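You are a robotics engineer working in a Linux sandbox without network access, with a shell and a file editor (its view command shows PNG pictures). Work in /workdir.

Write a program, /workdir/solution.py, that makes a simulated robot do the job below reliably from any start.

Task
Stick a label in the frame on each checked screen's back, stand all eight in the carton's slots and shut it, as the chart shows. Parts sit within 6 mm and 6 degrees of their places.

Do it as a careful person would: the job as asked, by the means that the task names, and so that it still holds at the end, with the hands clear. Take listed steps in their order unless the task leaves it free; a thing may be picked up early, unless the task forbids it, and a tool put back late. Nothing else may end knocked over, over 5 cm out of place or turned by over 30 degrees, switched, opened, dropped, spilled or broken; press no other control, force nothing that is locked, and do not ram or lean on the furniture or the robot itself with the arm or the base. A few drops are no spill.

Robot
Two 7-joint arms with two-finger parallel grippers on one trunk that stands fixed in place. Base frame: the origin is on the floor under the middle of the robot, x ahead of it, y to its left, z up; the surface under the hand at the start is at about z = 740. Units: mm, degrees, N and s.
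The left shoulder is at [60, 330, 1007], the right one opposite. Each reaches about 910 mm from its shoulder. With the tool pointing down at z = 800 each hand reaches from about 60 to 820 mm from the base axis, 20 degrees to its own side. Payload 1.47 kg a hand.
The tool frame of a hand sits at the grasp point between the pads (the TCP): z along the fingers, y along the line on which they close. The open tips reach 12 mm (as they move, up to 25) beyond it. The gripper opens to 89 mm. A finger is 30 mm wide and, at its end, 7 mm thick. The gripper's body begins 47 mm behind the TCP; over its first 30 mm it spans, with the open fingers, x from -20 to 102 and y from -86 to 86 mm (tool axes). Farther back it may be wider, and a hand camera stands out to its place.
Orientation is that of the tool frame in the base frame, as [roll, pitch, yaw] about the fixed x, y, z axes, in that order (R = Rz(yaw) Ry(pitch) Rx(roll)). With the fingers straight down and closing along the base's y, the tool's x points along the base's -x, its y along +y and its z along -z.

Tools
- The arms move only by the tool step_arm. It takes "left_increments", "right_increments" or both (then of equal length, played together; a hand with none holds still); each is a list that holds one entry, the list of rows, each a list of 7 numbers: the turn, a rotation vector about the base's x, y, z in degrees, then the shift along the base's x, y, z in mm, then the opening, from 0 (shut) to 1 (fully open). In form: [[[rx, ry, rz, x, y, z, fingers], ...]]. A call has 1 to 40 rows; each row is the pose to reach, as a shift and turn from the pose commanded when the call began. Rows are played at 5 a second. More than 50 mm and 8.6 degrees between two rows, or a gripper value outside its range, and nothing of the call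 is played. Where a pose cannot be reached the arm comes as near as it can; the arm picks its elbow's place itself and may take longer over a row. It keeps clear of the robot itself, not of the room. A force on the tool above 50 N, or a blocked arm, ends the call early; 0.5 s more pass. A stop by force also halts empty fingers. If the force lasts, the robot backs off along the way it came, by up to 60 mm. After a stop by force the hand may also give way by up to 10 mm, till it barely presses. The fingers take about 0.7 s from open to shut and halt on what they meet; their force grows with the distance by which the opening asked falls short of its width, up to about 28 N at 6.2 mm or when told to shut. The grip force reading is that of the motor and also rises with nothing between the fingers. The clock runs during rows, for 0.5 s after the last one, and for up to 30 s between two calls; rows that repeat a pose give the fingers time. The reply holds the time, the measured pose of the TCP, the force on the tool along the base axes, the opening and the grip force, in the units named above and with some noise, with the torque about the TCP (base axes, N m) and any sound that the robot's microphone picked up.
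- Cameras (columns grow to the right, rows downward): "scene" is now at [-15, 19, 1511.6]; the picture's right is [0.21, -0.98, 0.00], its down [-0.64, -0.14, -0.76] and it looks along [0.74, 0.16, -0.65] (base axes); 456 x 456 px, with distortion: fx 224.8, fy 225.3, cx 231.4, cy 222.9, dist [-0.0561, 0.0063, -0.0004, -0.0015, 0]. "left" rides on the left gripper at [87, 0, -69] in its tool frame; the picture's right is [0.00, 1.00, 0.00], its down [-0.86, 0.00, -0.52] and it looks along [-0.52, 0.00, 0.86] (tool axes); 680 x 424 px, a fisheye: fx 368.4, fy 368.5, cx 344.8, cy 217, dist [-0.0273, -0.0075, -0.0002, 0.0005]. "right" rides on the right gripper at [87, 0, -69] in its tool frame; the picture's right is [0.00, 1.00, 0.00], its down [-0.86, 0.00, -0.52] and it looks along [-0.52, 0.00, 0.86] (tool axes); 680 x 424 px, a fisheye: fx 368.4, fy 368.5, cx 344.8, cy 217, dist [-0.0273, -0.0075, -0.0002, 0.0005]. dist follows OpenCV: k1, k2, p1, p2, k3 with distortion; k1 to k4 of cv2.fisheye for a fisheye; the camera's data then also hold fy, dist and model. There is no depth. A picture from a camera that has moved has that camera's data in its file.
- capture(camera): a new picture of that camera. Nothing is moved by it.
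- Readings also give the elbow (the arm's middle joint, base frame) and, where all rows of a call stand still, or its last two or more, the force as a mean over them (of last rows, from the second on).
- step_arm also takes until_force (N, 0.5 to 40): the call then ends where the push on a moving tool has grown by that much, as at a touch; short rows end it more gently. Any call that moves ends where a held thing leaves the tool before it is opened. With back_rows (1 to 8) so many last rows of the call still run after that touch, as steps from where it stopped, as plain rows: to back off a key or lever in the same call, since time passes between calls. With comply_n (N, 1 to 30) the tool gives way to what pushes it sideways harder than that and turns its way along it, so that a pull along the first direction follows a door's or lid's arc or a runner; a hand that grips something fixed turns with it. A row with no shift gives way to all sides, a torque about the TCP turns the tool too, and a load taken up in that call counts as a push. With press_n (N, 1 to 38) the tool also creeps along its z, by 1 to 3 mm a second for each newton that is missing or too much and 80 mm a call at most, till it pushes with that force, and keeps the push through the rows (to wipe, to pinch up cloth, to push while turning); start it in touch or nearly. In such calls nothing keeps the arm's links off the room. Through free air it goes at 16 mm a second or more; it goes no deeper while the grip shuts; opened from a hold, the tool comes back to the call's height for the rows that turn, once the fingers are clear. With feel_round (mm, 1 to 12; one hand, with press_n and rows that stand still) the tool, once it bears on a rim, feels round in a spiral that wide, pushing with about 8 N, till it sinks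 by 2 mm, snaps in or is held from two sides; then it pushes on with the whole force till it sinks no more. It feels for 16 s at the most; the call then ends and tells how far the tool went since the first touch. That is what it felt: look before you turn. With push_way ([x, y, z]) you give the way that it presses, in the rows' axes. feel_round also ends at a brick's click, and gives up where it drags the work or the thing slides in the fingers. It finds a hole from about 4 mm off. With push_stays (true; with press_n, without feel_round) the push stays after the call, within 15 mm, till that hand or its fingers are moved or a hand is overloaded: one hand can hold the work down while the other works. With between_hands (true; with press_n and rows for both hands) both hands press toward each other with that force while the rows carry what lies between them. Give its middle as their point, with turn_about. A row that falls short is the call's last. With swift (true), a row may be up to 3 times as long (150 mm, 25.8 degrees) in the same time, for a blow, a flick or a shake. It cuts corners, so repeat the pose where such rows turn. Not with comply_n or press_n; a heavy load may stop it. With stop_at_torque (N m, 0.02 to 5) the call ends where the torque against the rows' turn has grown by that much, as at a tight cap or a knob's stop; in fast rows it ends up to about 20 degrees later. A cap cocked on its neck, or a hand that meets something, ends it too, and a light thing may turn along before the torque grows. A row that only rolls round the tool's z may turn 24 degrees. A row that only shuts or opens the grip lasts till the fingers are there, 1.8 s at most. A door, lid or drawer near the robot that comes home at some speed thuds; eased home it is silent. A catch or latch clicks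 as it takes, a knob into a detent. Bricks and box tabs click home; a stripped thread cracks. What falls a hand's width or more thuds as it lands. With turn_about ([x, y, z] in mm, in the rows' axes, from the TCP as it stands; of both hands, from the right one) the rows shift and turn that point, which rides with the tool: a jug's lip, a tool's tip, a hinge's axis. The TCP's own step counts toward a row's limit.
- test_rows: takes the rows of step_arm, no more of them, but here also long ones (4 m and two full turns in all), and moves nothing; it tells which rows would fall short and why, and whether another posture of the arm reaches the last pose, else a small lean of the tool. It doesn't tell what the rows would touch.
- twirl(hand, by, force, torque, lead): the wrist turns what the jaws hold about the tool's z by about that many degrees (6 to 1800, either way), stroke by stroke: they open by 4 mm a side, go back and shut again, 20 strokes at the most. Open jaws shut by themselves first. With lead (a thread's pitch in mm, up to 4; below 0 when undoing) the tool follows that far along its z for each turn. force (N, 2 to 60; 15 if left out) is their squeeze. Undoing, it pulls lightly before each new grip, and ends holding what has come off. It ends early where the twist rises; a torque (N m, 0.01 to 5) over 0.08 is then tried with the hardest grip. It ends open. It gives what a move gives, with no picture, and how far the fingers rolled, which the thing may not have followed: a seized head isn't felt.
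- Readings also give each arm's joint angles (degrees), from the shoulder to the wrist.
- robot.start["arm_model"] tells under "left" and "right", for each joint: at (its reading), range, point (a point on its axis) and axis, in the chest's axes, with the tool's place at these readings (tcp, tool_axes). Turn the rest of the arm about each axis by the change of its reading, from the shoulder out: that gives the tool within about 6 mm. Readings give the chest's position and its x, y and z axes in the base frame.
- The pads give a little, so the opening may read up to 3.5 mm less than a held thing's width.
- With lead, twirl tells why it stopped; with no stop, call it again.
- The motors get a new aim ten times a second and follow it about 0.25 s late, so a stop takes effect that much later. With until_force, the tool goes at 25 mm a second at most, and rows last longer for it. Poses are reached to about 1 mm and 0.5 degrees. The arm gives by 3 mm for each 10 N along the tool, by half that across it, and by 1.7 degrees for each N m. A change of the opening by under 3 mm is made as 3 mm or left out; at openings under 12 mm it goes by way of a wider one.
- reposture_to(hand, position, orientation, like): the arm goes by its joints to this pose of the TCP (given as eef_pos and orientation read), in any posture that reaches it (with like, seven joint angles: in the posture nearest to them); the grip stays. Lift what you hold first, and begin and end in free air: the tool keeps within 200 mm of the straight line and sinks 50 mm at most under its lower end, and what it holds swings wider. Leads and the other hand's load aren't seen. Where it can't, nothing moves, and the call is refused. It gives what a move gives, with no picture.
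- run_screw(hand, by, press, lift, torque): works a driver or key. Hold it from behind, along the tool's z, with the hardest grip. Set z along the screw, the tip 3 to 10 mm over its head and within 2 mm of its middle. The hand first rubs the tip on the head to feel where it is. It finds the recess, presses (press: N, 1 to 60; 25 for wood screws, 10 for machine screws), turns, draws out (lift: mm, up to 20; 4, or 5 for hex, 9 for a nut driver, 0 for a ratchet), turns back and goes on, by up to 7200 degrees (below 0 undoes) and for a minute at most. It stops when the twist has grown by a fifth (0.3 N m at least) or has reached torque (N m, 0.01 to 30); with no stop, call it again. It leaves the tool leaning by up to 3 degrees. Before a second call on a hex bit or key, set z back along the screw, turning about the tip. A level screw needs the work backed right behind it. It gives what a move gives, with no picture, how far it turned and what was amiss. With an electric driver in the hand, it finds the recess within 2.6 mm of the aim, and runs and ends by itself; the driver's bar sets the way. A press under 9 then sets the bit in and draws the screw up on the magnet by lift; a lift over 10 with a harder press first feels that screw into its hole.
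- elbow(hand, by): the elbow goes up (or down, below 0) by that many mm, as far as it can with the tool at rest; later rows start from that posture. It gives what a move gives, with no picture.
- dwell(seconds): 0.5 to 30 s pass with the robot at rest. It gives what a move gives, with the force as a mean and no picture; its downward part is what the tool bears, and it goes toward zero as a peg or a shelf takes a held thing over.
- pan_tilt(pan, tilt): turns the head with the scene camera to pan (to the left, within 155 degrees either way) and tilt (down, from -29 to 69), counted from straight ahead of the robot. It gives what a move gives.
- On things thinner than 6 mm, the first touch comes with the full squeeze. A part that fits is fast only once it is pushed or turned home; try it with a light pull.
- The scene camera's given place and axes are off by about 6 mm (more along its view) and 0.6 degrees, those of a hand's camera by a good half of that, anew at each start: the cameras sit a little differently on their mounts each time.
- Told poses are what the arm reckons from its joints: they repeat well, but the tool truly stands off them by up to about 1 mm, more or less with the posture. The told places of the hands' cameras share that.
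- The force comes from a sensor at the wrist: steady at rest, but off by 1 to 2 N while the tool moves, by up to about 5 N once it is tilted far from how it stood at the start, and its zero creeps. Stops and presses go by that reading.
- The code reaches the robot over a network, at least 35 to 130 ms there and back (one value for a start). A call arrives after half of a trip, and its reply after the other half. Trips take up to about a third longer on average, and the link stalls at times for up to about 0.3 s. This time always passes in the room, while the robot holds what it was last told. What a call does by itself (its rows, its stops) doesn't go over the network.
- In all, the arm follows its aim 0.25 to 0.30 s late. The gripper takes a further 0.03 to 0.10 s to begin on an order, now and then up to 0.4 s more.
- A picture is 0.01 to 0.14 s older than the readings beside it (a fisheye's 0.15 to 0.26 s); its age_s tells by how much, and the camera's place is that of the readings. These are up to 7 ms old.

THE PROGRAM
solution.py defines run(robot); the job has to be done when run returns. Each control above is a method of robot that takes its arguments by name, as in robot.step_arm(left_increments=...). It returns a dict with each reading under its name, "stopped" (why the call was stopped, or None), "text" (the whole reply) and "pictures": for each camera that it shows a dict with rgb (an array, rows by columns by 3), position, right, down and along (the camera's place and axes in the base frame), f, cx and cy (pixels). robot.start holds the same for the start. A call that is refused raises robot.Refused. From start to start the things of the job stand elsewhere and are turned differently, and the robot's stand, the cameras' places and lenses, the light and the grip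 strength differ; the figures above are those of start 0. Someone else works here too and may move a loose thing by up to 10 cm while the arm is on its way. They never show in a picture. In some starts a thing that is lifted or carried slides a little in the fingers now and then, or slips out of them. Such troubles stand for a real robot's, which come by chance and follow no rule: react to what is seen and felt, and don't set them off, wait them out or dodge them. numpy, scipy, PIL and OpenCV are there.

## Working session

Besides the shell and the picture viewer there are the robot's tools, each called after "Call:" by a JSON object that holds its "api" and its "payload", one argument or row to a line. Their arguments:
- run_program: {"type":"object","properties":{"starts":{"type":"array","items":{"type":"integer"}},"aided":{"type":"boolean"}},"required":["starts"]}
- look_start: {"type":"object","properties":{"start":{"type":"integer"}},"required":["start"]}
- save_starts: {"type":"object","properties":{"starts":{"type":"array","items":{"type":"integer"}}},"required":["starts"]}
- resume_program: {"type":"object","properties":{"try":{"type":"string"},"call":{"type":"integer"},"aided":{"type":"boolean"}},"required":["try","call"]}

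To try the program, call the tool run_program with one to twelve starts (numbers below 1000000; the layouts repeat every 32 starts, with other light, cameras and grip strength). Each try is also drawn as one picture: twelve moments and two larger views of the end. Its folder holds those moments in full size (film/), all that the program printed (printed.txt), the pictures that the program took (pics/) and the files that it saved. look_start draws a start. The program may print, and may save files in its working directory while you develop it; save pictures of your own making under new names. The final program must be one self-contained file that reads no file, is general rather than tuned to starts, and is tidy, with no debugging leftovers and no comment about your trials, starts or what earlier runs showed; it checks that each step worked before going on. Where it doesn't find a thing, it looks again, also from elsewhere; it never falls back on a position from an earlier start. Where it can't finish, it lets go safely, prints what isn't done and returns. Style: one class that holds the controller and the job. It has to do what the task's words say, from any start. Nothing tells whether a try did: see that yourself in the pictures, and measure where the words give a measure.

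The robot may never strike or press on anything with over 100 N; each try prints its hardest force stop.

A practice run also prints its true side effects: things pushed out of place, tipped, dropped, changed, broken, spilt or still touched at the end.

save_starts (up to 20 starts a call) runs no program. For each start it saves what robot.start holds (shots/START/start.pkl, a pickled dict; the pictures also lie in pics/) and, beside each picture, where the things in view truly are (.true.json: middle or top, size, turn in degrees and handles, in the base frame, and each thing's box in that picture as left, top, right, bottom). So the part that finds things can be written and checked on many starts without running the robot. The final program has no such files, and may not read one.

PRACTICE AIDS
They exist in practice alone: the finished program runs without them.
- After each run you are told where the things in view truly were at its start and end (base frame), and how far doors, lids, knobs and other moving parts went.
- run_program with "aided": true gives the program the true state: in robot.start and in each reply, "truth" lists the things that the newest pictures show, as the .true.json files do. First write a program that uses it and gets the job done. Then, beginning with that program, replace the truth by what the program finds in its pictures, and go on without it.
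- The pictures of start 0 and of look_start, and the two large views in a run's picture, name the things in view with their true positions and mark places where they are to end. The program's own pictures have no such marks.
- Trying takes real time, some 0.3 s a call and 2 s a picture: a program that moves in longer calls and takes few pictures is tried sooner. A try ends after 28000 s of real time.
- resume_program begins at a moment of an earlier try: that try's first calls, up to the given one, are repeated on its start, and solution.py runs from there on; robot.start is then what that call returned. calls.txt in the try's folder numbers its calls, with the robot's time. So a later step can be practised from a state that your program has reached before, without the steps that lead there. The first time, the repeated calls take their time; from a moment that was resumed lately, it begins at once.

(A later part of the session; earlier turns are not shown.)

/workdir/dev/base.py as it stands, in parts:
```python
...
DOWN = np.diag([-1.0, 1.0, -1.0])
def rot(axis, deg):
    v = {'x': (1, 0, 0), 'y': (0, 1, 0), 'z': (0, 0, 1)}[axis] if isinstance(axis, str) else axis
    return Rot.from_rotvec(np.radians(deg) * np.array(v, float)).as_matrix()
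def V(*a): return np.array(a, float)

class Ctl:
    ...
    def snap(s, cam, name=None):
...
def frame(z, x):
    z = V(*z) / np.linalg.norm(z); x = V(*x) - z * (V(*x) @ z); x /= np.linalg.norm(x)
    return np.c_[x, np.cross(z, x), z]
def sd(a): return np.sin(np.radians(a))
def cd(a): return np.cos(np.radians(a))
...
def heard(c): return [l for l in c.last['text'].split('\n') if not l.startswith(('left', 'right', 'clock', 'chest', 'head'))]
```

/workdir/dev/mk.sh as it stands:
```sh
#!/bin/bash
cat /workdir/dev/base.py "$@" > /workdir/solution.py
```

View /workdir/pics/a.png

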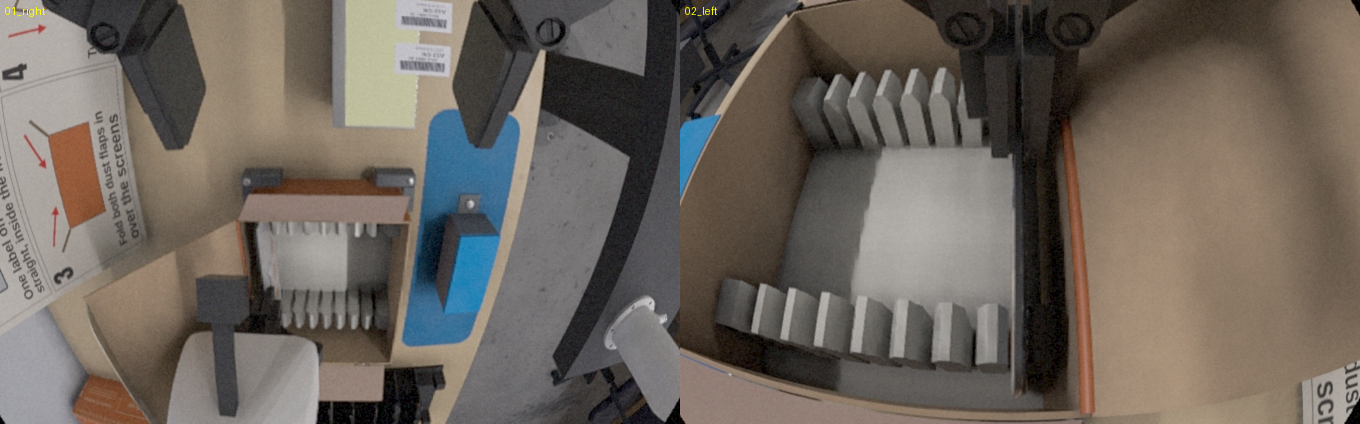

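```bash
cd /workdir/dev; cat > p1.py <<'EOF'

def RB(b): return frame((cd(b), 0, -sd(b)), (0, 1, 0))
RL = rot('z', 90) @ DOWN
RL2 = frame((0, -1, 0), (1, 0, 0))
def run(robot):
    c = Ctl(robot)
    T = robot.start['truth']; T = T['things'] if isinstance(T, dict) else T
    lab = [t['centre'] for t in T if 'label' in t['name']]; scr = [t['centre'] for t in T if 'checked' in t['name']]
    px, py = lab[0][0] - 77, scr[0][1] - 280
    print('pad', px, py)
    d = 8; depth = 12; side = 2
    F = V(px - 10, 20, 950)
    def near(name, X):
        T = c.last.get('truth') or []; T = T['things'] if isinstance(T, dict) else T
        L = [t for t in T if name in t['name']]
        if not L: return None
        t = min(L, key=lambda t: np.linalg.norm(V(*t['centre']) - X))
        return (np.round(V(*t['centre']) - X).tolist(), t.get('yaw'), t.get('tilt'))
    def q(h): return [round(a) for a in c.last[h + '_joint angles']]
    def go(**k):
        r = c.go(quiet=True, **k)
        if r or heard(c): print('!!', r, heard(c))
    go(right=[((px + 20, py - 290, 1000), RB(90), 0.18)], left=[((px + 100, py + 280, 1000), RL, 0.18)])
    for i in range(8):
        L = V(px + 77, py - 402 + 32 * i, 815.3)
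        P = L + V(-20 + d - 23, -side, 0)
        S = V(px - 5 + 30 * i, py + 280, 820.5 - depth + 23)
        go(right=[(P + V(-20, 0, 110), RB(35), 0.18), (P + V(-20, 0, 40), RB(0)), (P + V(-20, 0, 0), RB(0))], left=[(S + V(0, 0, 110), RL, 0.18), (S + V(0, 0, 35), RL)], hold=1)
        go(right=[(P, RB(0))], left=[(S, RL)], mm=10, hold=1)
        go(right=[(None, None, 0)], left=[(None, None, 0)], hold=2)
        qq = q('right'), q('left')
        w = c.last['left_width'], c.last['right_width']
        go(right=[(P + V(0, 0, 40), RB(0))], left=[(S + V(0, 0, 100), RL)], mm=12)
        PL = F + V(0, 27.5 - depth + 23, -1.5)
        def pose(b, w, th, dx=0, dz=0):
            R = RB(b)
            N = F + V(20 - 40 * cd(th) + dx, -side, 40 * sd(th) + dz)
            return (N + (d - 23.2) * R[:, 2] + w / 2 * R[:, 1], R, w / 88.8)
        go(right=[((F[0] - 30, min(P[1], -100), 1020), RB(45))], left=[(PL + V(20, 130, 20), rot('z', 45) @ rot('y', 0) @ RL), (PL + V(0, 50, 0), RL2), (PL, RL2)])
        go(right=[pose(45, 0, 45, 0, 30)], hold=1)
        robot.capture(camera='scene')
        go(right=[pose(45, 0, 45, 0, 0.3)], mm=6, hold=1)
        print(i, 'w', w, qq, q('left'), 'screen', near('checked', F + V(0, -10, -1.5)), 'label', near('label', F + V(5.9, 0, 14.4)))
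        go(right=[(None, None, 14 / 88.8)], hold=2)
        go(right=[pose(45, 14, 30), pose(45, 14, 24), pose(45, 14, 17), pose(60, 14, 16), pose(70, 14, 14.5), pose(80, 14, 14, -.5), pose(90, 14, 13, -1.0), pose(90, 14, 12, -1.0, -3.5)], mm=3, deg=4, hold=2)
        f = c.last['right_mean force']
        go(right=[pose(90, 14, 12, -1.0, 15), (F + V(0, -55, 80), RB(90), 1)], mm=15, hold=1)
        c.snap('right', f'done{i}')
        print('  press', f, 'label', near('label', F), 'screen', near('checked', F + V(0, -10, -1.5)), q('right'))
        X = V(px + 146 + 52.5 - 15 * i, py, 831 + (10.5 if i == 0 else 3.5))
        go(right=[((F[0], -200, 1020), None, 0.18)])
        go(left=[((F[0] + 30, (py + 60) / 2 + 30, 970), RL), ((X[0] - 10, py, 945), RL), ((X[0], py, 925), RL)], hold=1)
        c.snap('left', f'over{i}')
        print('  over', near('checked', V(X[0], py, 925 - 48.5)), q('left'))
        go(left=[(X, RL)], mm=8, hold=2)
        f = c.last['left_mean force']
        go(left=[(None, None, 9 / 88.8)], hold=2)
        f2 = c.last['left_mean force']
        go(left=[(X + V(0, 0, 30), RL), ((min(X[0], px + 150), py, 960), RL)], mm=15, hold=1)
        c.snap('left', f'in{i}')
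        print('  in', f, f2, near('checked', V(X[0], py, 781)), 't', c.last['clock'])
EOF
./mk.sh p1.py
```

```text
(no output)
```

Call:
{"api": "run_program", "payload": {
  "starts": [0,12],
  "aided": true
}}

```text
start 0: the program crashed; ended at 219 s after 98 calls; force stops 0; side effects: none; picture: runs/014_start0/film.png
truly, at the start (base frame, mm): checked screen middle [455.0, 430.0, 783.0], turned 0.0 degrees; stock label middle [537.0, -28.0, 815.0], turned -90.0 degrees; checked screen middle [485.0, 430.0, 783.0], turned 0.0 degrees; stock label middle [537.0, -60.0, 815.0], turned -90.0 degrees; checked screen middle [515.0, 430.0, 783.0], turned 0.0 degrees; stock label middle [537.0, -92.0, 815.0], turned -90.0 degrees; checked screen middle [545.0, 430.0, 783.0], turned 0.0 degrees; stock label middle [537.0, -124.0, 815.0], turned -90.0 degrees; checked screen middle [575.0, 430.0, 783.0], turned 0.0 degrees; stock label middle [537.0, -156.0, 815.0], turned -90.0 degrees; checked screen middle [605.0, 430.0, 783.0], turned 0.0 degrees; stock label middle [537.0, -188.0, 815.0], turned -90.0 degrees; checked screen middle [635.0, 430.0, 783.0], turned 0.0 degrees; stock label middle [537.0, -220.0, 815.0], turned -90.0 degrees; checked screen middle [665.0, 430.0, 783.0], turned 0.0 degrees; stock label middle [537.0, -252.0, 815.0], turned -90.0 degrees
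truly, at the end (base frame, mm): checked screen middle [658.0, 151.0, 781.0], turned -179.0 degrees; stock label middle [537.0, -28.0, 815.0], turned -90.0 degrees; checked screen middle [644.0, 150.0, 781.0], turned -179.0 degrees; stock label middle [537.0, -60.0, 815.0], turned -90.0 degrees; checked screen middle [628.0, 150.0, 781.0], turned -179.0 degrees; stock label middle [537.0, -92.0, 815.0], turned -90.0 degrees; checked screen middle [613.0, 150.0, 781.0], turned 0.0 degrees; stock label middle [597.0, 148.0, 791.0], turned -60.0 degrees; checked screen middle [599.0, 151.0, 781.0], turned -179.0 degrees; stock label middle [612.0, 148.0, 790.0], turned -86.0 degrees; checked screen middle [605.0, 430.0, 783.0], turned 0.0 degrees; stock label middle [627.0, 146.0, 791.0], turned 74.0 degrees; checked screen middle [635.0, 430.0, 783.0], turned 0.0 degrees; stock label middle [642.0, 146.0, 790.0], turned -93.0 degrees; checked screen middle [665.0, 430.0, 783.0], turned 0.0 degrees; stock label middle [657.0, 149.0, 790.0], turned -90.0 degrees
truly, parts that move: slotted screen carton lid turns from 0 (shut) to 175 (open) degrees: 113.4 at the start, 113.4 to 131.7 on the way, 131.7 at the end; slotted screen carton tuck flap turns from 4 (shut) to 90 (open) degrees: 16.8 at the start, 16.8 to 17.1 on the way, 17.1 at the end; slotted screen carton left dust flap turns from 0 (shut) to 150 (open) degrees: 142 at the start, 142 to 142.1 on the way, 142.1 at the end; slotted screen carton right dust flap turns from 0 (shut) to 150 (open) degrees: 142 at the start, 142 to 142.1 on the way, 142.1 at the end
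) [-119, -47, 120, 56, -141, -95, 105]
  over ([-0.0, 0.0, 0.0], 159.0, 90) [50, 38, -47, 83, 28, 72, -89]
  in [0.28, -0.03, -0.43] [0.02, 0.06, 0.2] ([2.0, 0.0, 0.0], -180.0, 90) t 88.4
2 w (2.9, 0.4) ([-86, -47, 134, 151, -128, 68, 114], [44, 20, -58, 127, 24, 45, -120]) [52, 21, -51, 138, 101, 102, -60] screen ([0.0, 0.0, -0.0], -90.0, 179) label ([0.0, -1.0, -1.0], -88.0, 43)
  press [0.24, -0.14, 8.14] label ([4.0, -1.0, 1.0], -90.0, 1) screen ([0.0, 0.0, 0.0], -90.0, 180) [-119, -47, 119, 56, -140, -95, 105]
  over ([-0.0, 0.0, 0.0], 74.0, 90) [57, 37, -53, 87, 30, 71, -91]
  in [0.44, 0.16, -0.05] [0.02, -0.21, 0.48] ([0.0, 0.0, 0.0], -180.0, 90) t 130.9
3 w (2.9, 0.4) ([-74, -56, 127, 147, -122, 56, 116], [42, 27, -57, 120, 30, 48, -123]) [114, -44, -104, 138, 72, 51, -57] screen ([179.0, 140.0, -168.0], -180.0, 90) label ([0.0, -1.0, -1.0], -90.0, 44)
  press [0.34, 1.31, 8.21] label ([1.0, 0.0, 0.0], -90.0, 0) screen ([179.0, 140.0, -168.0], -180.0, 90) [-119, -47, 119, 56, -140, -95, 105]
  over ([-0.0, 0.0, -0.0], -151.0, 90) [154, -37, -122, 92, -32, 70, -52]
  in [0.24, 0.43, 2.4] [0.03, 0.05, 2.65] ([0.0, 0.0, 0.0], -180.0, 90) t 173.2
4 w (2.9, 0.4) ([-67, -63, 122, 142, -116, 46, 115], [119, -33, -124, 113, -34, 52, -78]) [123, -30, -116, 138, 81, 64, -60] screen ([164.0, 140.0, -168.0], -180.0, 90) label ([0.0, 1.0, -0.0], -91.0, 44)
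  press [0.45, 0.38, 9.02] label ([2.0, 0.0, 0.0], -90.0, 0) screen ([164.0, 140.0, -168.0], -180.0, 90) [-119, -47, 120, 56, -140, -95, 105]
  over ([-0.0, 1.0, -0.0], 158.0, 90) [155, -31, -127, 96, -26, 67, -54]
  in [0.37, 0.0, 2.04] [0.42, 0.03, 3.09] ([0.0, 1.0, 0.0], -179.0, 90) t 214.6
t=219.1 left p=[605.3, 429.9, 857.6] o=[-179.9, -0.1, -89.9] err=[ 0.3 -0.1 26.1],0.2 F=[-0.3, -0.3, -0.1] T=[0.04, -0.04, -0.01] w=16.0 ff=0.1 q=[128.7, -31.6, -132.5, 104.6, -27.6, 56.0, -82.1] 
Traceback (most recent call last):
  File "solution.py", line 126, in run
    go(right=[(P, RB(0))], left=[(S, RL)], mm=10, hold=1)
    ~~^^^^^^^^^^^^^^^^^^^^^^^^^^^^^^^^^^^^^^^^^^^^^^^^^^^
  File "solution.py", line 118, in go
    r = c.go(quiet=True, **k)
  File "solution.py", line 58, in go
    s.show(h); raise RuntimeError('fell short')
               ^^^^^^^^^^^^^^^^^^^^^^^^^^^^^^^^
RuntimeError: fell short

start 12: the program crashed; ended at 6 s after 2 calls; force stops 0; side effects: none; picture: runs/014_start12/film.png
truly, at the start (base frame, mm): checked screen middle [355.0, 380.0, 783.0], turned 0.0 degrees; stock label middle [437.0, -78.0, 815.0], turned -90.0 degrees; checked screen middle [385.0, 380.0, 783.0], turned 0.0 degrees; stock label middle [437.0, -110.0, 815.0], turned -90.0 degrees; checked screen middle [415.0, 380.0, 783.0], turned 0.0 degrees; stock label middle [437.0, -142.0, 815.0], turned -90.0 degrees; checked screen middle [445.0, 380.0, 783.0], turned 0.0 degrees; stock label middle [437.0, -174.0, 815.0], turned -90.0 degrees; checked screen middle [475.0, 380.0, 783.0], turned 0.0 degrees; stock label middle [437.0, -206.0, 815.0], turned -90.0 degrees; checked screen middle [505.0, 380.0, 783.0], turned 0.0 degrees; stock label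 middle [437.0, -238.0, 815.0], turned -90.0 degrees; checked screen middle [535.0, 380.0, 783.0], turned 0.0 degrees; stock label middle [437.0, -270.0, 815.0], turned -90.0 degrees; checked screen middle [565.0, 380.0, 783.0], turned 0.0 degrees; stock label middle [437.0, -302.0, 815.0], turned -90.0 degrees
truly, at the end (base frame, mm): checked screen middle [355.0, 380.0, 783.0], turned 0.0 degrees; stock label middle [437.0, -78.0, 815.0], turned -90.0 degrees; checked screen middle [385.0, 380.0, 783.0], turned 0.0 degrees; stock label middle [437.0, -110.0, 815.0], turned -90.0 degrees; checked screen middle [415.0, 380.0, 783.0], turned 0.0 degrees; stock label middle [437.0, -142.0, 815.0], turned -90.0 degrees; checked screen middle [445.0, 380.0, 783.0], turned 0.0 degrees; stock label middle [437.0, -174.0, 815.0], turned -90.0 degrees; checked screen middle [475.0, 380.0, 783.0], turned 0.0 degrees; stock label middle [437.0, -206.0, 815.0], turned -90.0 degrees; checked screen middle [505.0, 380.0, 783.0], turned 0.0 degrees; stock label middle [437.0, -238.0, 815.0], turned -90.0 degrees; checked screen middle [535.0, 380.0, 783.0], turned 0.0 degrees; stock label middle [437.0, -270.0, 815.0], turned -90.0 degrees; checked screen middle [565.0, 380.0, 783.0], turned 0.0 degrees; stock label middle [437.0, -302.0, 815.0], turned -90.0 degrees
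pad 360.0 100.0
t=6.2 right p=[381.9, -304.4, 920.1] o=[122.4, -0.1, 89.9] err=[-1.000e-01 -4.000e-01  1.048e+02],32.4 F=[0.6, 1.1, -1.2] T=[-0.07, -0.1, -0.16] w=16.0 ff=0.0 q=[21.3, -57.8, -43.9, 180.2, -128.1, 18.2, 5.8] 
Traceback (most recent call last):
  File "solution.py", line 125, in run
    go(right=[(P + V(-20, 0, 110), RB(35), 0.18), (P + V(-20, 0, 40), RB(0)), (P + V(-20, 0, 0), RB(0))], left=[(S + V(0, 0, 110), RL, 0.18), (S + V(0, 0, 35), RL)], hold=1)
    ~~^^^^^^^^^^^^^^^^^^^^^^^^^^^^^^^^^^^^^^^^^^^^^^^^^^^^^^^^^^^^^^^^^^^^^^^^^^^^^^^^^^^^^^^^^^^^^^^^^^^^^^^^^^^^^^^^^^^^^^^^^^^^^^^^^^^^^^^^^^^^^^^^^^^^^^^^^^^^^^^^^^^^^^^
  File "solution.py", line 118, in go
    r = c.go(quiet=True, **k)
  File "solution.py", line 58, in go
    s.show(h); raise RuntimeError('fell short')
               ^^^^^^^^^^^^^^^^^^^^^^^^^^^^^^^^
RuntimeError: fell short
```

```bash
cd /workdir; ls runs
```

```text
002_start1
003_start0
004_start0
005_start0
006_start0
007_start0
008_start0
009_start0
010_start0
011_start0
012_start0
013_start0
014_start0
014_start12
```

```bash
cd /workdir; ls; cat dev/base.py; cat dev/p1.py; cat dev/mk.sh
```

```text
dev
pics
runs
shots
solution.py
start0
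import numpy as np, cv2, pickle, time
from scipy.spatial.transform import Rotation as Rot

DOWN = np.diag([-1.0, 1.0, -1.0])
def rot(axis, deg):
    v = {'x': (1, 0, 0), 'y': (0, 1, 0), 'z': (0, 0, 1)}[axis] if isinstance(axis, str) else axis
    return Rot.from_rotvec(np.radians(deg) * np.array(v, float)).as_matrix()
def V(*a): return np.array(a, float)

class Ctl:
    def __init__(s, robot):
        s.r = robot
        s.last = robot.start
        s.cmd = {}
        s.grip = {}
        s.n = 0
        for h in ('left', 'right'):
            s.sync(h)
            s.grip[h] = 0.0 if s.last[h + '_finger_force'] > 5 else min(1.0, s.last[h + '_width'] / 88.8)
    def pose(s, h):
        return V(*s.last[h + '_eef_pos']), Rot.from_euler('xyz', s.last[h + '_orientation'], degrees=True).as_matrix()
    def sync(s, h):
        s.cmd[h] = s.pose(h)
    def force(s, h): return V(*s.last[h + '_wrist_force'])
    def rows(s, h, way, mm=40, deg=8):
        p0, R0 = s.cmd[h]
        out = []
        p, R, g = p0, R0, s.grip[h]
        for w in way:
            q = p if w[0] is None else V(*w[0])
            Q = R if w[1] is None else w[1]
            gg = g if len(w) < 3 or w[2] is None else w[2]
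            rv = Rot.from_matrix(Q @ R.T).as_rotvec()
            n = max(1, int(np.ceil(max(np.linalg.norm(q - p) / mm, np.degrees(np.linalg.norm(rv)) / deg))))
            for i in range(1, n + 1):
                out.append((p + (q - p) * i / n, Rot.from_rotvec(rv * i / n).as_matrix() @ R, gg))
            p, R, g = q, Q, gg
        return out
    def go(s, left=None, right=None, mm=40, deg=8, hold=0, quiet=False, **kw):
        plan = {h: s.rows(h, w, mm, deg) for h, w in (('left', left), ('right', right)) if w is not None}
        n = max(len(v) for v in plan.values()) + hold
        for h in plan: plan[h] += [plan[h][-1]] * (n - len(plan[h]))
        for k in range(0, n, 40):
            args = {}
            for h, v in plan.items():
                p0, R0 = s.cmd[h]
                args[h + '_increments'] = [[[*map(float, Rot.from_matrix(R @ R0.T).as_rotvec(degrees=True)), *map(float, p - p0), float(g)] for p, R, g in v[k:k + 40]]]
            s.last = s.r.step_arm(**args, **kw)
            for h, v in plan.items():
                e = v[k:k + 40][-1]
                s.cmd[h] = (e[0], e[1]); s.grip[h] = e[2]
            if s.last['stopped']:
                for h in plan: s.sync(h)
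                break
            for h in plan:
                p, R = s.pose(h)
                if np.linalg.norm(p - s.cmd[h][0]) > 12 or np.linalg.norm(Rot.from_matrix(R @ s.cmd[h][1].T).as_rotvec()) > 0.08:
                    s.show(h); raise RuntimeError('fell short')
        if not quiet:
            for h in plan: s.show(h)
        return s.last['stopped']
    def show(s, h):
        L = s.last
        p, R = s.pose(h)
        e = np.degrees(np.linalg.norm(Rot.from_matrix(R @ s.cmd[h][1].T).as_rotvec()))
        print(f"t={L['clock']:.1f} {h} p={L[h+'_eef_pos']} o={L[h+'_orientation']} err={np.round(p-s.cmd[h][0],1)},{e:.1f} F={L[h+'_wrist_force']} T={L[h+'_torque']} w={L[h+'_width']} ff={L[h+'_finger_force']} q={L[h+'_joint angles']} {(L['stopped'] or '')[:60]}")
        extra = [l for l in L['text'].split('\n') if not l.startswith(('left', 'right', 'clock', 'chest', 'head'))]
        extra = [l for l in extra if l != L['stopped']]
        if extra: print('   ', extra)
    def snap(s, cam, name=None):
        r = s.r.capture(camera=cam)
        pic = r['pictures'][cam]
        s.n += 1
        name = name or f'{s.n:02d}_{cam}'
        d = dict(pic); d['readings'] = {k: v for k, v in s.last.items() if k not in ('pictures',)}
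        if 'truth' in r: d['truth'] = r['truth']
        pickle.dump(d, open(f'snap_{name}.pkl', 'wb'))
        return pic
    def truth(s, name):
        T = s.r.capture(camera='scene').get('truth')
        T = T['things'] if isinstance(T, dict) else T
        return [(t['centre'], t.get('yaw'), t.get('tilt')) for t in T if name in t['name']]
def frame(z, x):
    z = V(*z) / np.linalg.norm(z); x = V(*x) - z * (V(*x) @ z); x /= np.linalg.norm(x)
    return np.c_[x, np.cross(z, x), z]
def sd(a): return np.sin(np.radians(a))
def cd(a): return np.cos(np.radians(a))
def things(c):
    T = c.r.capture(camera='scene').get('truth')
    return T['things'] if isinstance(T, dict) else T
def angles(c):
    out = {}
    for t in things(c):
        if 'carton' in t['name']:
            out[t['name'][22:]] = {k: v for k, v in t.items() if k not in ('name', 'box')}
    return out
def heard(c): return [l for l in c.last['text'].split('\n') if not l.startswith(('left', 'right', 'clock', 'chest', 'head'))]

def RB(b): return frame((cd(b), 0, -sd(b)), (0, 1, 0))
RL = rot('z', 90) @ DOWN
RL2 = frame((0, -1, 0), (1, 0, 0))
def run(robot):
    c = Ctl(robot)
    T = robot.start['truth']; T = T['things'] if isinstance(T, dict) else T
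    lab = [t['centre'] for t in T if 'label' in t['name']]; scr = [t['centre'] for t in T if 'checked' in t['name']]
    px, py = lab[0][0] - 77, scr[0][1] - 280
    print('pad', px, py)
    d = 8; depth = 12; side = 2
    F = V(px - 10, 20, 950)
    def near(name, X):
        T = c.last.get('truth') or []; T = T['things'] if isinstance(T, dict) else T
        L = [t for t in T if name in t['name']]
        if not L: return None
        t = min(L, key=lambda t: np.linalg.norm(V(*t['centre']) - X))
        return (np.round(V(*t['centre']) - X).tolist(), t.get('yaw'), t.get('tilt'))
    def q(h): return [round(a) for a in c.last[h + '_joint angles']]
    def go(**k):
        r = c.go(quiet=True, **k)
        if r or heard(c): print('!!', r, heard(c))
    go(right=[((px + 20, py - 290, 1000), RB(90), 0.18)], left=[((px + 100, py + 280, 1000), RL, 0.18)])
    for i in range(8):
        L = V(px + 77, py - 402 + 32 * i, 815.3)
        P = L + V(-20 + d - 23, -side, 0)
        S = V(px - 5 + 30 * i, py + 280, 820.5 - depth + 23)
        go(right=[(P + V(-20, 0, 110), RB(35), 0.18), (P + V(-20, 0, 40), RB(0)), (P + V(-20, 0, 0), RB(0))], left=[(S + V(0, 0, 110), RL, 0.18), (S + V(0, 0, 35), RL)], hold=1)
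        go(right=[(P, RB(0))], left=[(S, RL)], mm=10, hold=1)
        go(right=[(None, None, 0)], left=[(None, None, 0)], hold=2)
        qq = q('right'), q('left')
        w = c.last['left_width'], c.last['right_width']
        go(right=[(P + V(0, 0, 40), RB(0))], left=[(S + V(0, 0, 100), RL)], mm=12)
        PL = F + V(0, 27.5 - depth + 23, -1.5)
        def pose(b, w, th, dx=0, dz=0):
            R = RB(b)
            N = F + V(20 - 40 * cd(th) + dx, -side, 40 * sd(th) + dz)
            return (N + (d - 23.2) * R[:, 2] + w / 2 * R[:, 1], R, w / 88.8)
        go(right=[((F[0] - 30, min(P[1], -100), 1020), RB(45))], left=[(PL + V(20, 130, 20), rot('z', 45) @ rot('y', 0) @ RL), (PL + V(0, 50, 0), RL2), (PL, RL2)])
        go(right=[pose(45, 0, 45, 0, 30)], hold=1)
        robot.capture(camera='scene')
        go(right=[pose(45, 0, 45, 0, 0.3)], mm=6, hold=1)
        print(i, 'w', w, qq, q('left'), 'screen', near('checked', F + V(0, -10, -1.5)), 'label', near('label', F + V(5.9, 0, 14.4)))
        go(right=[(None, None, 14 / 88.8)], hold=2)
        go(right=[pose(45, 14, 30), pose(45, 14, 24), pose(45, 14, 17), pose(60, 14, 16), pose(70, 14, 14.5), pose(80, 14, 14, -.5), pose(90, 14, 13, -1.0), pose(90, 14, 12, -1.0, -3.5)], mm=3, deg=4, hold=2)
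        f = c.last['right_mean force']
        go(right=[pose(90, 14, 12, -1.0, 15), (F + V(0, -55, 80), RB(90), 1)], mm=15, hold=1)
        c.snap('right', f'done{i}')
        print('  press', f, 'label', near('label', F), 'screen', near('checked', F + V(0, -10, -1.5)), q('right'))
        X = V(px + 146 + 52.5 - 15 * i, py, 831 + (10.5 if i == 0 else 3.5))
        go(right=[((F[0], -200, 1020), None, 0.18)])
        go(left=[((F[0] + 30, (py + 60) / 2 + 30, 970), RL), ((X[0] - 10, py, 945), RL), ((X[0], py, 925), RL)], hold=1)
        c.snap('left', f'over{i}')
        print('  over', near('checked', V(X[0], py, 925 - 48.5)), q('left'))
        go(left=[(X, RL)], mm=8, hold=2)
        f = c.last['left_mean force']
        go(left=[(None, None, 9 / 88.8)], hold=2)
        f2 = c.last['left_mean force']
        go(left=[(X + V(0, 0, 30), RL), ((min(X[0], px + 150), py, 960), RL)], mm=15, hold=1)
        c.snap('left', f'in{i}')
        print('  in', f, f2, near('checked', V(X[0], py, 781)), 't', c.last['clock'])
#!/bin/bash
cat /workdir/dev/base.py "$@" > /workdir/solution.py
```

```bash
cd /workdir; cat dev/kin.py; cat dev/cam.py; cat dev/crop.py; cat dev/e9.py; ls runs; cat runs/014_start0/printed.txt | head -120
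```

```text
import numpy as np, pickle
from scipy.spatial.transform import Rotation as Rot
M=pickle.load(open('/workdir/shots/0/start.pkl','rb'))['arm_model']
C=np.array([0,0,1007.])
def rod(a,t):
    K=np.array([[0,-a[2],a[1]],[a[2],0,-a[0]],[-a[1],a[0],0]]);return np.eye(3)+np.sin(t)*K+(1-np.cos(t))*K@K
def fk(h,q):
    m=M[h];R=np.eye(3);t=np.zeros(3);P=[];A=[]
    for i in range(7):
        a=np.array(m['axis'][i]);a/=np.linalg.norm(a);p=np.array(m['point'][i])
        P.append(R@p+t+C);A.append(R@a)
        Q=rod(a,np.radians(q[i]-m['at'][i]));t=t+R@(p-Q@p);R=R@Q
    return R@np.array(m['tcp'])+t+C,R@np.array(m['tool_axes']).T,np.array(P),np.array(A)
def ik(h,p,R,q,it=80,center=0.0):
    q=np.array(q,float);rg=np.array(M[h]['range'])
    for _ in range(it):
        x,Q,P,A=fk(h,q)
        e=np.r_[p-x,200*Rot.from_matrix(R@Q.T).as_rotvec()]
        if np.linalg.norm(e)<.05: break
        J=np.r_[np.cross(A,x-P).T,200*A.T]
        dq=J.T@np.linalg.solve(J@J.T+25*np.eye(6),e)
        dq*=min(1,.3/np.abs(dq).max())
        q=np.clip(q+np.degrees(dq),rg[:,0],rg[:,1])
    return q,np.linalg.norm(e)
if __name__=='__main__':
    np.set_printoptions(precision=1,suppress=True)
    for h in M:
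        x,R,P,A=fk(h,np.zeros(7));print(h,x,R,P,A,sep='\n')
    print(fk('right',[11.4, 4.0, 17.4, 146.4, -125.1, 27.9, -33.1])[:3])
import numpy as np, cv2, pickle, glob
from PIL import Image, ImageDraw
def load(run,name):
    return pickle.load(open(glob.glob(f'/workdir/runs/{run}*/snap_{name}.pkl')[0],'rb'))
def axes(p): return np.array([p['right'],p['down'],p['along']])
def project(p,X):
    c=(np.asarray(X,float)-p['position'])@axes(p).T
    k=p['dist']
    if p['model']=='fisheye':
        r=np.hypot(c[...,0],c[...,1])+1e-9; t=np.arctan2(r,c[...,2])
        d=t*(1+k[0]*t**2+k[1]*t**4+k[2]*t**6+k[3]*t**8)/r
        return np.stack([p['cx']+p['f']*c[...,0]*d,p['cy']+p['fy']*c[...,1]*d],-1)
    x=c[...,0]/c[...,2];y=c[...,1]/c[...,2];r2=x*x+y*y
    d=1+k[0]*r2+k[1]*r2**2+k[4]*r2**3
    return np.stack([p['cx']+p['f']*(x*d+2*k[2]*x*y+k[3]*(r2+2*x*x)),p['cy']+p['fy']*(y*d+k[2]*(r2+2*y*y)+2*k[3]*x*y)],-1)
def ray(p,uv):
    K=np.array([[p['f'],0,p['cx']],[0,p['fy'],p['cy']],[0,0,1]])
    uv=np.array(uv,float).reshape(-1,1,2)
    n=(cv2.fisheye.undistortPoints(uv,K,np.array(p['dist'])) if p['model']=='fisheye' else cv2.undistortPoints(uv,K,np.array(p['dist']))).reshape(-1,2)
    d=np.c_[n,np.ones(len(n))]@axes(p)
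    return (d/np.linalg.norm(d,axis=1,keepdims=True)).squeeze()
def tri(obs):
    A=np.zeros((3,3));b=np.zeros(3)
    for p,uv in obs:
        d=ray(p,uv);M=np.eye(3)-np.outer(d,d);A+=M;b+=M@p['position']
    X=np.linalg.solve(A,b)
    return X,[float(np.linalg.norm(project(p,X)-uv).round(1)) for p,uv in obs]
def onplane(p,uv,ax,val):
    d=ray(p,uv);return p['position']+d*(val-p['position'][ax])/d[ax]
def ortho(p,o,u,v,ur,vr,s):
    U,W=np.meshgrid(np.arange(ur[0],ur[1],1/s),np.arange(vr[0],vr[1],1/s))
    X=np.array(o,float)+U[...,None]*np.array(u,float)+W[...,None]*np.array(v,float)
    m=project(p,X).astype('float32')
    return cv2.remap(p['rgb'],m[...,0],m[...,1],cv2.INTER_CUBIC)
def grid(im,ur,vr,s,step=10,gamma=0.7):
    im=Image.fromarray((255*(im/255.)**gamma).astype('uint8'));d=ImageDraw.Draw(im,'RGBA')
    for a in range(int(np.ceil(ur[0]/step))*step,int(ur[1]),step):
        d.line([((a-ur[0])*s,0),((a-ur[0])*s,im.height)],fill=(0,255,0,60));d.text(((a-ur[0])*s+1,0),str(a),fill=(255,255,0))
    for a in range(int(np.ceil(vr[0]/step))*step,int(vr[1]),step):
        d.line([(0,(a-vr[0])*s),(im.width,(a-vr[0])*s)],fill=(0,255,0,60));d.text((0,(a-vr[0])*s+1),str(a),fill=(255,255,0))
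    return im
def stack(ims,out,cols=1):
    ims=[Image.fromarray(i) if isinstance(i,np.ndarray) else i for i in ims]
    w=max(i.width for i in ims);h=max(i.height for i in ims)
    if cols==1:
        W=Image.new('RGB',(w,sum(i.height for i in ims)));y=0
        for m in ims: W.paste(m,(0,y));y+=m.height
    else:
        W=Image.new('RGB',(w*cols,h*((len(ims)+cols-1)//cols)))
        for i,m in enumerate(ims): W.paste(m,((i%cols)*w,(i//cols)*h))
    W.save(f'/workdir/pics/{out}.png')
import sys,pickle,glob,os
from PIL import Image, ImageDraw
import numpy as np
# usage: crop.py run out scale cols x0,y0,x1,y1 name...   (box in the upright picture)
d,out,sc,cols=sys.argv[1],sys.argv[2],float(sys.argv[3]),int(sys.argv[4])
box=tuple(map(int,sys.argv[5].split(',')))
ims=[]
for n in sys.argv[6:]:
    for f in sorted(glob.glob(f'/workdir/runs/{d}*/snap_{n}.pkl')):
        p=pickle.load(open(f,'rb'))
        im=Image.fromarray(p['rgb'])
        if p['model']=='fisheye': im=im.rotate(180)
        im=im.crop(box)
        g=float(os.environ.get('GAMMA',0.65))
        im=Image.fromarray((255*(np.asarray(im)/255.)**g).astype('uint8'))
        im=im.resize((int(im.width*sc),int(im.height*sc)),Image.LANCZOS)
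        ImageDraw.Draw(im).text((5,5),os.path.basename(f)[5:-4],fill=(255,255,0))
        ims.append(im)
w=max(i.width for i in ims);h=max(i.height for i in ims)
W=Image.new('RGB',(w*cols,h*((len(ims)+cols-1)//cols)))
for i,m in enumerate(ims): W.paste(m,((i%cols)*w,(i//cols)*h))
W.save('/workdir/pics/'+out+'.png')

def run(robot):
    c = Ctl(robot)
    C = V(604, 150, 823)
    RL = rot('z', -90) @ DOWN      # camera on the left
    RL = rot('z', 90) @ DOWN
    c.go(left=[((520, 330, 1000), DOWN, 0)], right=[((480, -60, 1000), DOWN, 1), ((540, 0, 930), rot('z', 10) @ rot('y', -30) @ DOWN)], hold=1)
    c.snap('right')
    A = angles(c); print(A)
    def note(tag):
        A = angles(c)
        print('>>', tag, c.last['left_mean force'], {k: v.get('joint', v) for k, v in A.items() if 'left' in k}, heard(c))
    H = C + V(-10, 87, 0)
    def tip(a, r=33):
        # closed fingers, 12.6 thick along y; leading lower edge on the arc
        return (H + V(0, -r * cd(a) + 6.3, r * sd(a) + 23), DOWN)
    c.go(left=[(H + V(0, 52, 100), DOWN), (H + V(0, 52, 35), DOWN)], hold=1)
    c.go(left=[(H + V(0, 30, 37), DOWN), (H + V(0, 15, 45), DOWN), tip(90)], mm=6, hold=3, quiet=True); note(90)
    c.go(left=[tip(75), tip(60)], mm=6, hold=3, quiet=True); note(60)
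    c.go(left=[tip(45), tip(30)], mm=6, hold=3, quiet=True); note(30)
    c.go(left=[tip(15), tip(2)], mm=6, hold=3, quiet=True); note(2)
    c.snap('right')
    c.go(left=[(tip(2)[0] + V(0, 0, 60), DOWN)], mm=15, hold=3, quiet=True); note('up')
    c.snap('right')
    robot.dwell(seconds=10); note('10 s')
    robot.dwell(seconds=20); note('30 s')
002_start1
003_start0
004_start0
005_start0
006_start0
007_start0
008_start0
009_start0
010_start0
011_start0
012_start0
013_start0
014_start0
014_start12
pad 460.0 150.0
0 w (2.9, 0.4) ([67, 36, -33, 158, -144, 86, 111], [84, -9, -99, 140, -14, 39, -94]) [46, 19, -43, 137, 100, 100, -60] screen ([0.0, 1.0, 0.0], -90.0, 180) label ([0.0, 0.0, 1.0], -91.0, 45)
  press [-2.47, -0.36, 5.33] label ([2.0, -1.0, 1.0], -90.0, 0) screen ([0.0, 1.0, 0.0], -90.0, 180) [48, 2, -11, 104, 0, 74, -53]
  over ([0.0, 1.0, 2.0], 176.0, 90) [46, 40, -44, 77, 28, 74, -89]
  in [0.4, -0.41, -0.79] [-0.32, -0.6, 0.12] ([2.0, 1.0, 0.0], 180.0, 90) t 45.9
1 w (2.9, 0.4) ([20, 28, 8, 158, -153, 97, 90], [50, 13, -63, 134, 18, 41, -117]) [48, 20, -46, 138, 100, 100, -60] screen ([0.0, 0.0, -0.0], -90.0, 179) label ([0.0, -3.0, -0.0], -89.0, 44)
  press [0.37, -0.11, 8.64] label ([4.0, -2.0, 1.0], -89.0, 0) screen ([0.0, 0.0, 0.0], -90.0, 180) [-119, -47, 120, 56, -141, -95, 105]
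  over ([-0.0, 0.0, 0.0], 159.0, 90) [50, 38, -47, 83, 28, 72, -89]
  in [0.28, -0.03, -0.43] [0.02, 0.06, 0.2] ([2.0, 0.0, 0.0], -180.0, 90) t 88.4
2 w (2.9, 0.4) ([-86, -47, 134, 151, -128, 68, 114], [44, 20, -58, 127, 24, 45, -120]) [52, 21, -51, 138, 101, 102, -60] screen ([0.0, 0.0, -0.0], -90.0, 179) label ([0.0, -1.0, -1.0], -88.0, 43)
  press [0.24, -0.14, 8.14] label ([4.0, -1.0, 1.0], -90.0, 1) screen ([0.0, 0.0, 0.0], -90.0, 180) [-119, -47, 119, 56, -140, -95, 105]
  over ([-0.0, 0.0, 0.0], 74.0, 90) [57, 37, -53, 87, 30, 71, -91]
  in [0.44, 0.16, -0.05] [0.02, -0.21, 0.48] ([0.0, 0.0, 0.0], -180.0, 90) t 130.9
3 w (2.9, 0.4) ([-74, -56, 127, 147, -122, 56, 116], [42, 27, -57, 120, 30, 48, -123]) [114, -44, -104, 138, 72, 51, -57] screen ([179.0, 140.0, -168.0], -180.0, 90) label ([0.0, -1.0, -1.0], -90.0, 44)
  press [0.34, 1.31, 8.21] label ([1.0, 0.0, 0.0], -90.0, 0) screen ([179.0, 140.0, -168.0], -180.0, 90) [-119, -47, 119, 56, -140, -95, 105]
  over ([-0.0, 0.0, -0.0], -151.0, 90) [154, -37, -122, 92, -32, 70, -52]
  in [0.24, 0.43, 2.4] [0.03, 0.05, 2.65] ([0.0, 0.0, 0.0], -180.0, 90) t 173.2
4 w (2.9, 0.4) ([-67, -63, 122, 142, -116, 46, 115], [119, -33, -124, 113, -34, 52, -78]) [123, -30, -116, 138, 81, 64, -60] screen ([164.0, 140.0, -168.0], -180.0, 90) label ([0.0, 1.0, -0.0], -91.0, 44)
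  press [0.45, 0.38, 9.02] label ([2.0, 0.0, 0.0], -90.0, 0) screen ([164.0, 140.0, -168.0], -180.0, 90) [-119, -47, 120, 56, -140, -95, 105]
  over ([-0.0, 1.0, -0.0], 158.0, 90) [155, -31, -127, 96, -26, 67, -54]
  in [0.37, 0.0, 2.04] [0.42, 0.03, 3.09] ([0.0, 1.0, 0.0], -179.0, 90) t 214.6
t=219.1 left p=[605.3, 429.9, 857.6] o=[-179.9, -0.1, -89.9] err=[ 0.3 -0.1 26.1],0.2 F=[-0.3, -0.3, -0.1] T=[0.04, -0.04, -0.01] w=16.0 ff=0.1 q=[128.7, -31.6, -132.5, 104.6, -27.6, 56.0, -82.1] 
Traceback (most recent call last):
  File "solution.py", line 126, in run
    go(right=[(P, RB(0))], left=[(S, RL)], mm=10, hold=1)
    ~~^^^^^^^^^^^^^^^^^^^^^^^^^^^^^^^^^^^^^^^^^^^^^^^^^^^
  File "solution.py", line 118, in go
    r = c.go(quiet=True, **k)
  File "solution.py", line 58, in go
    s.show(h); raise RuntimeError('fell short')
               ^^^^^^^^^^^^^^^^^^^^^^^^^^^^^^^^
RuntimeError: fell short
```

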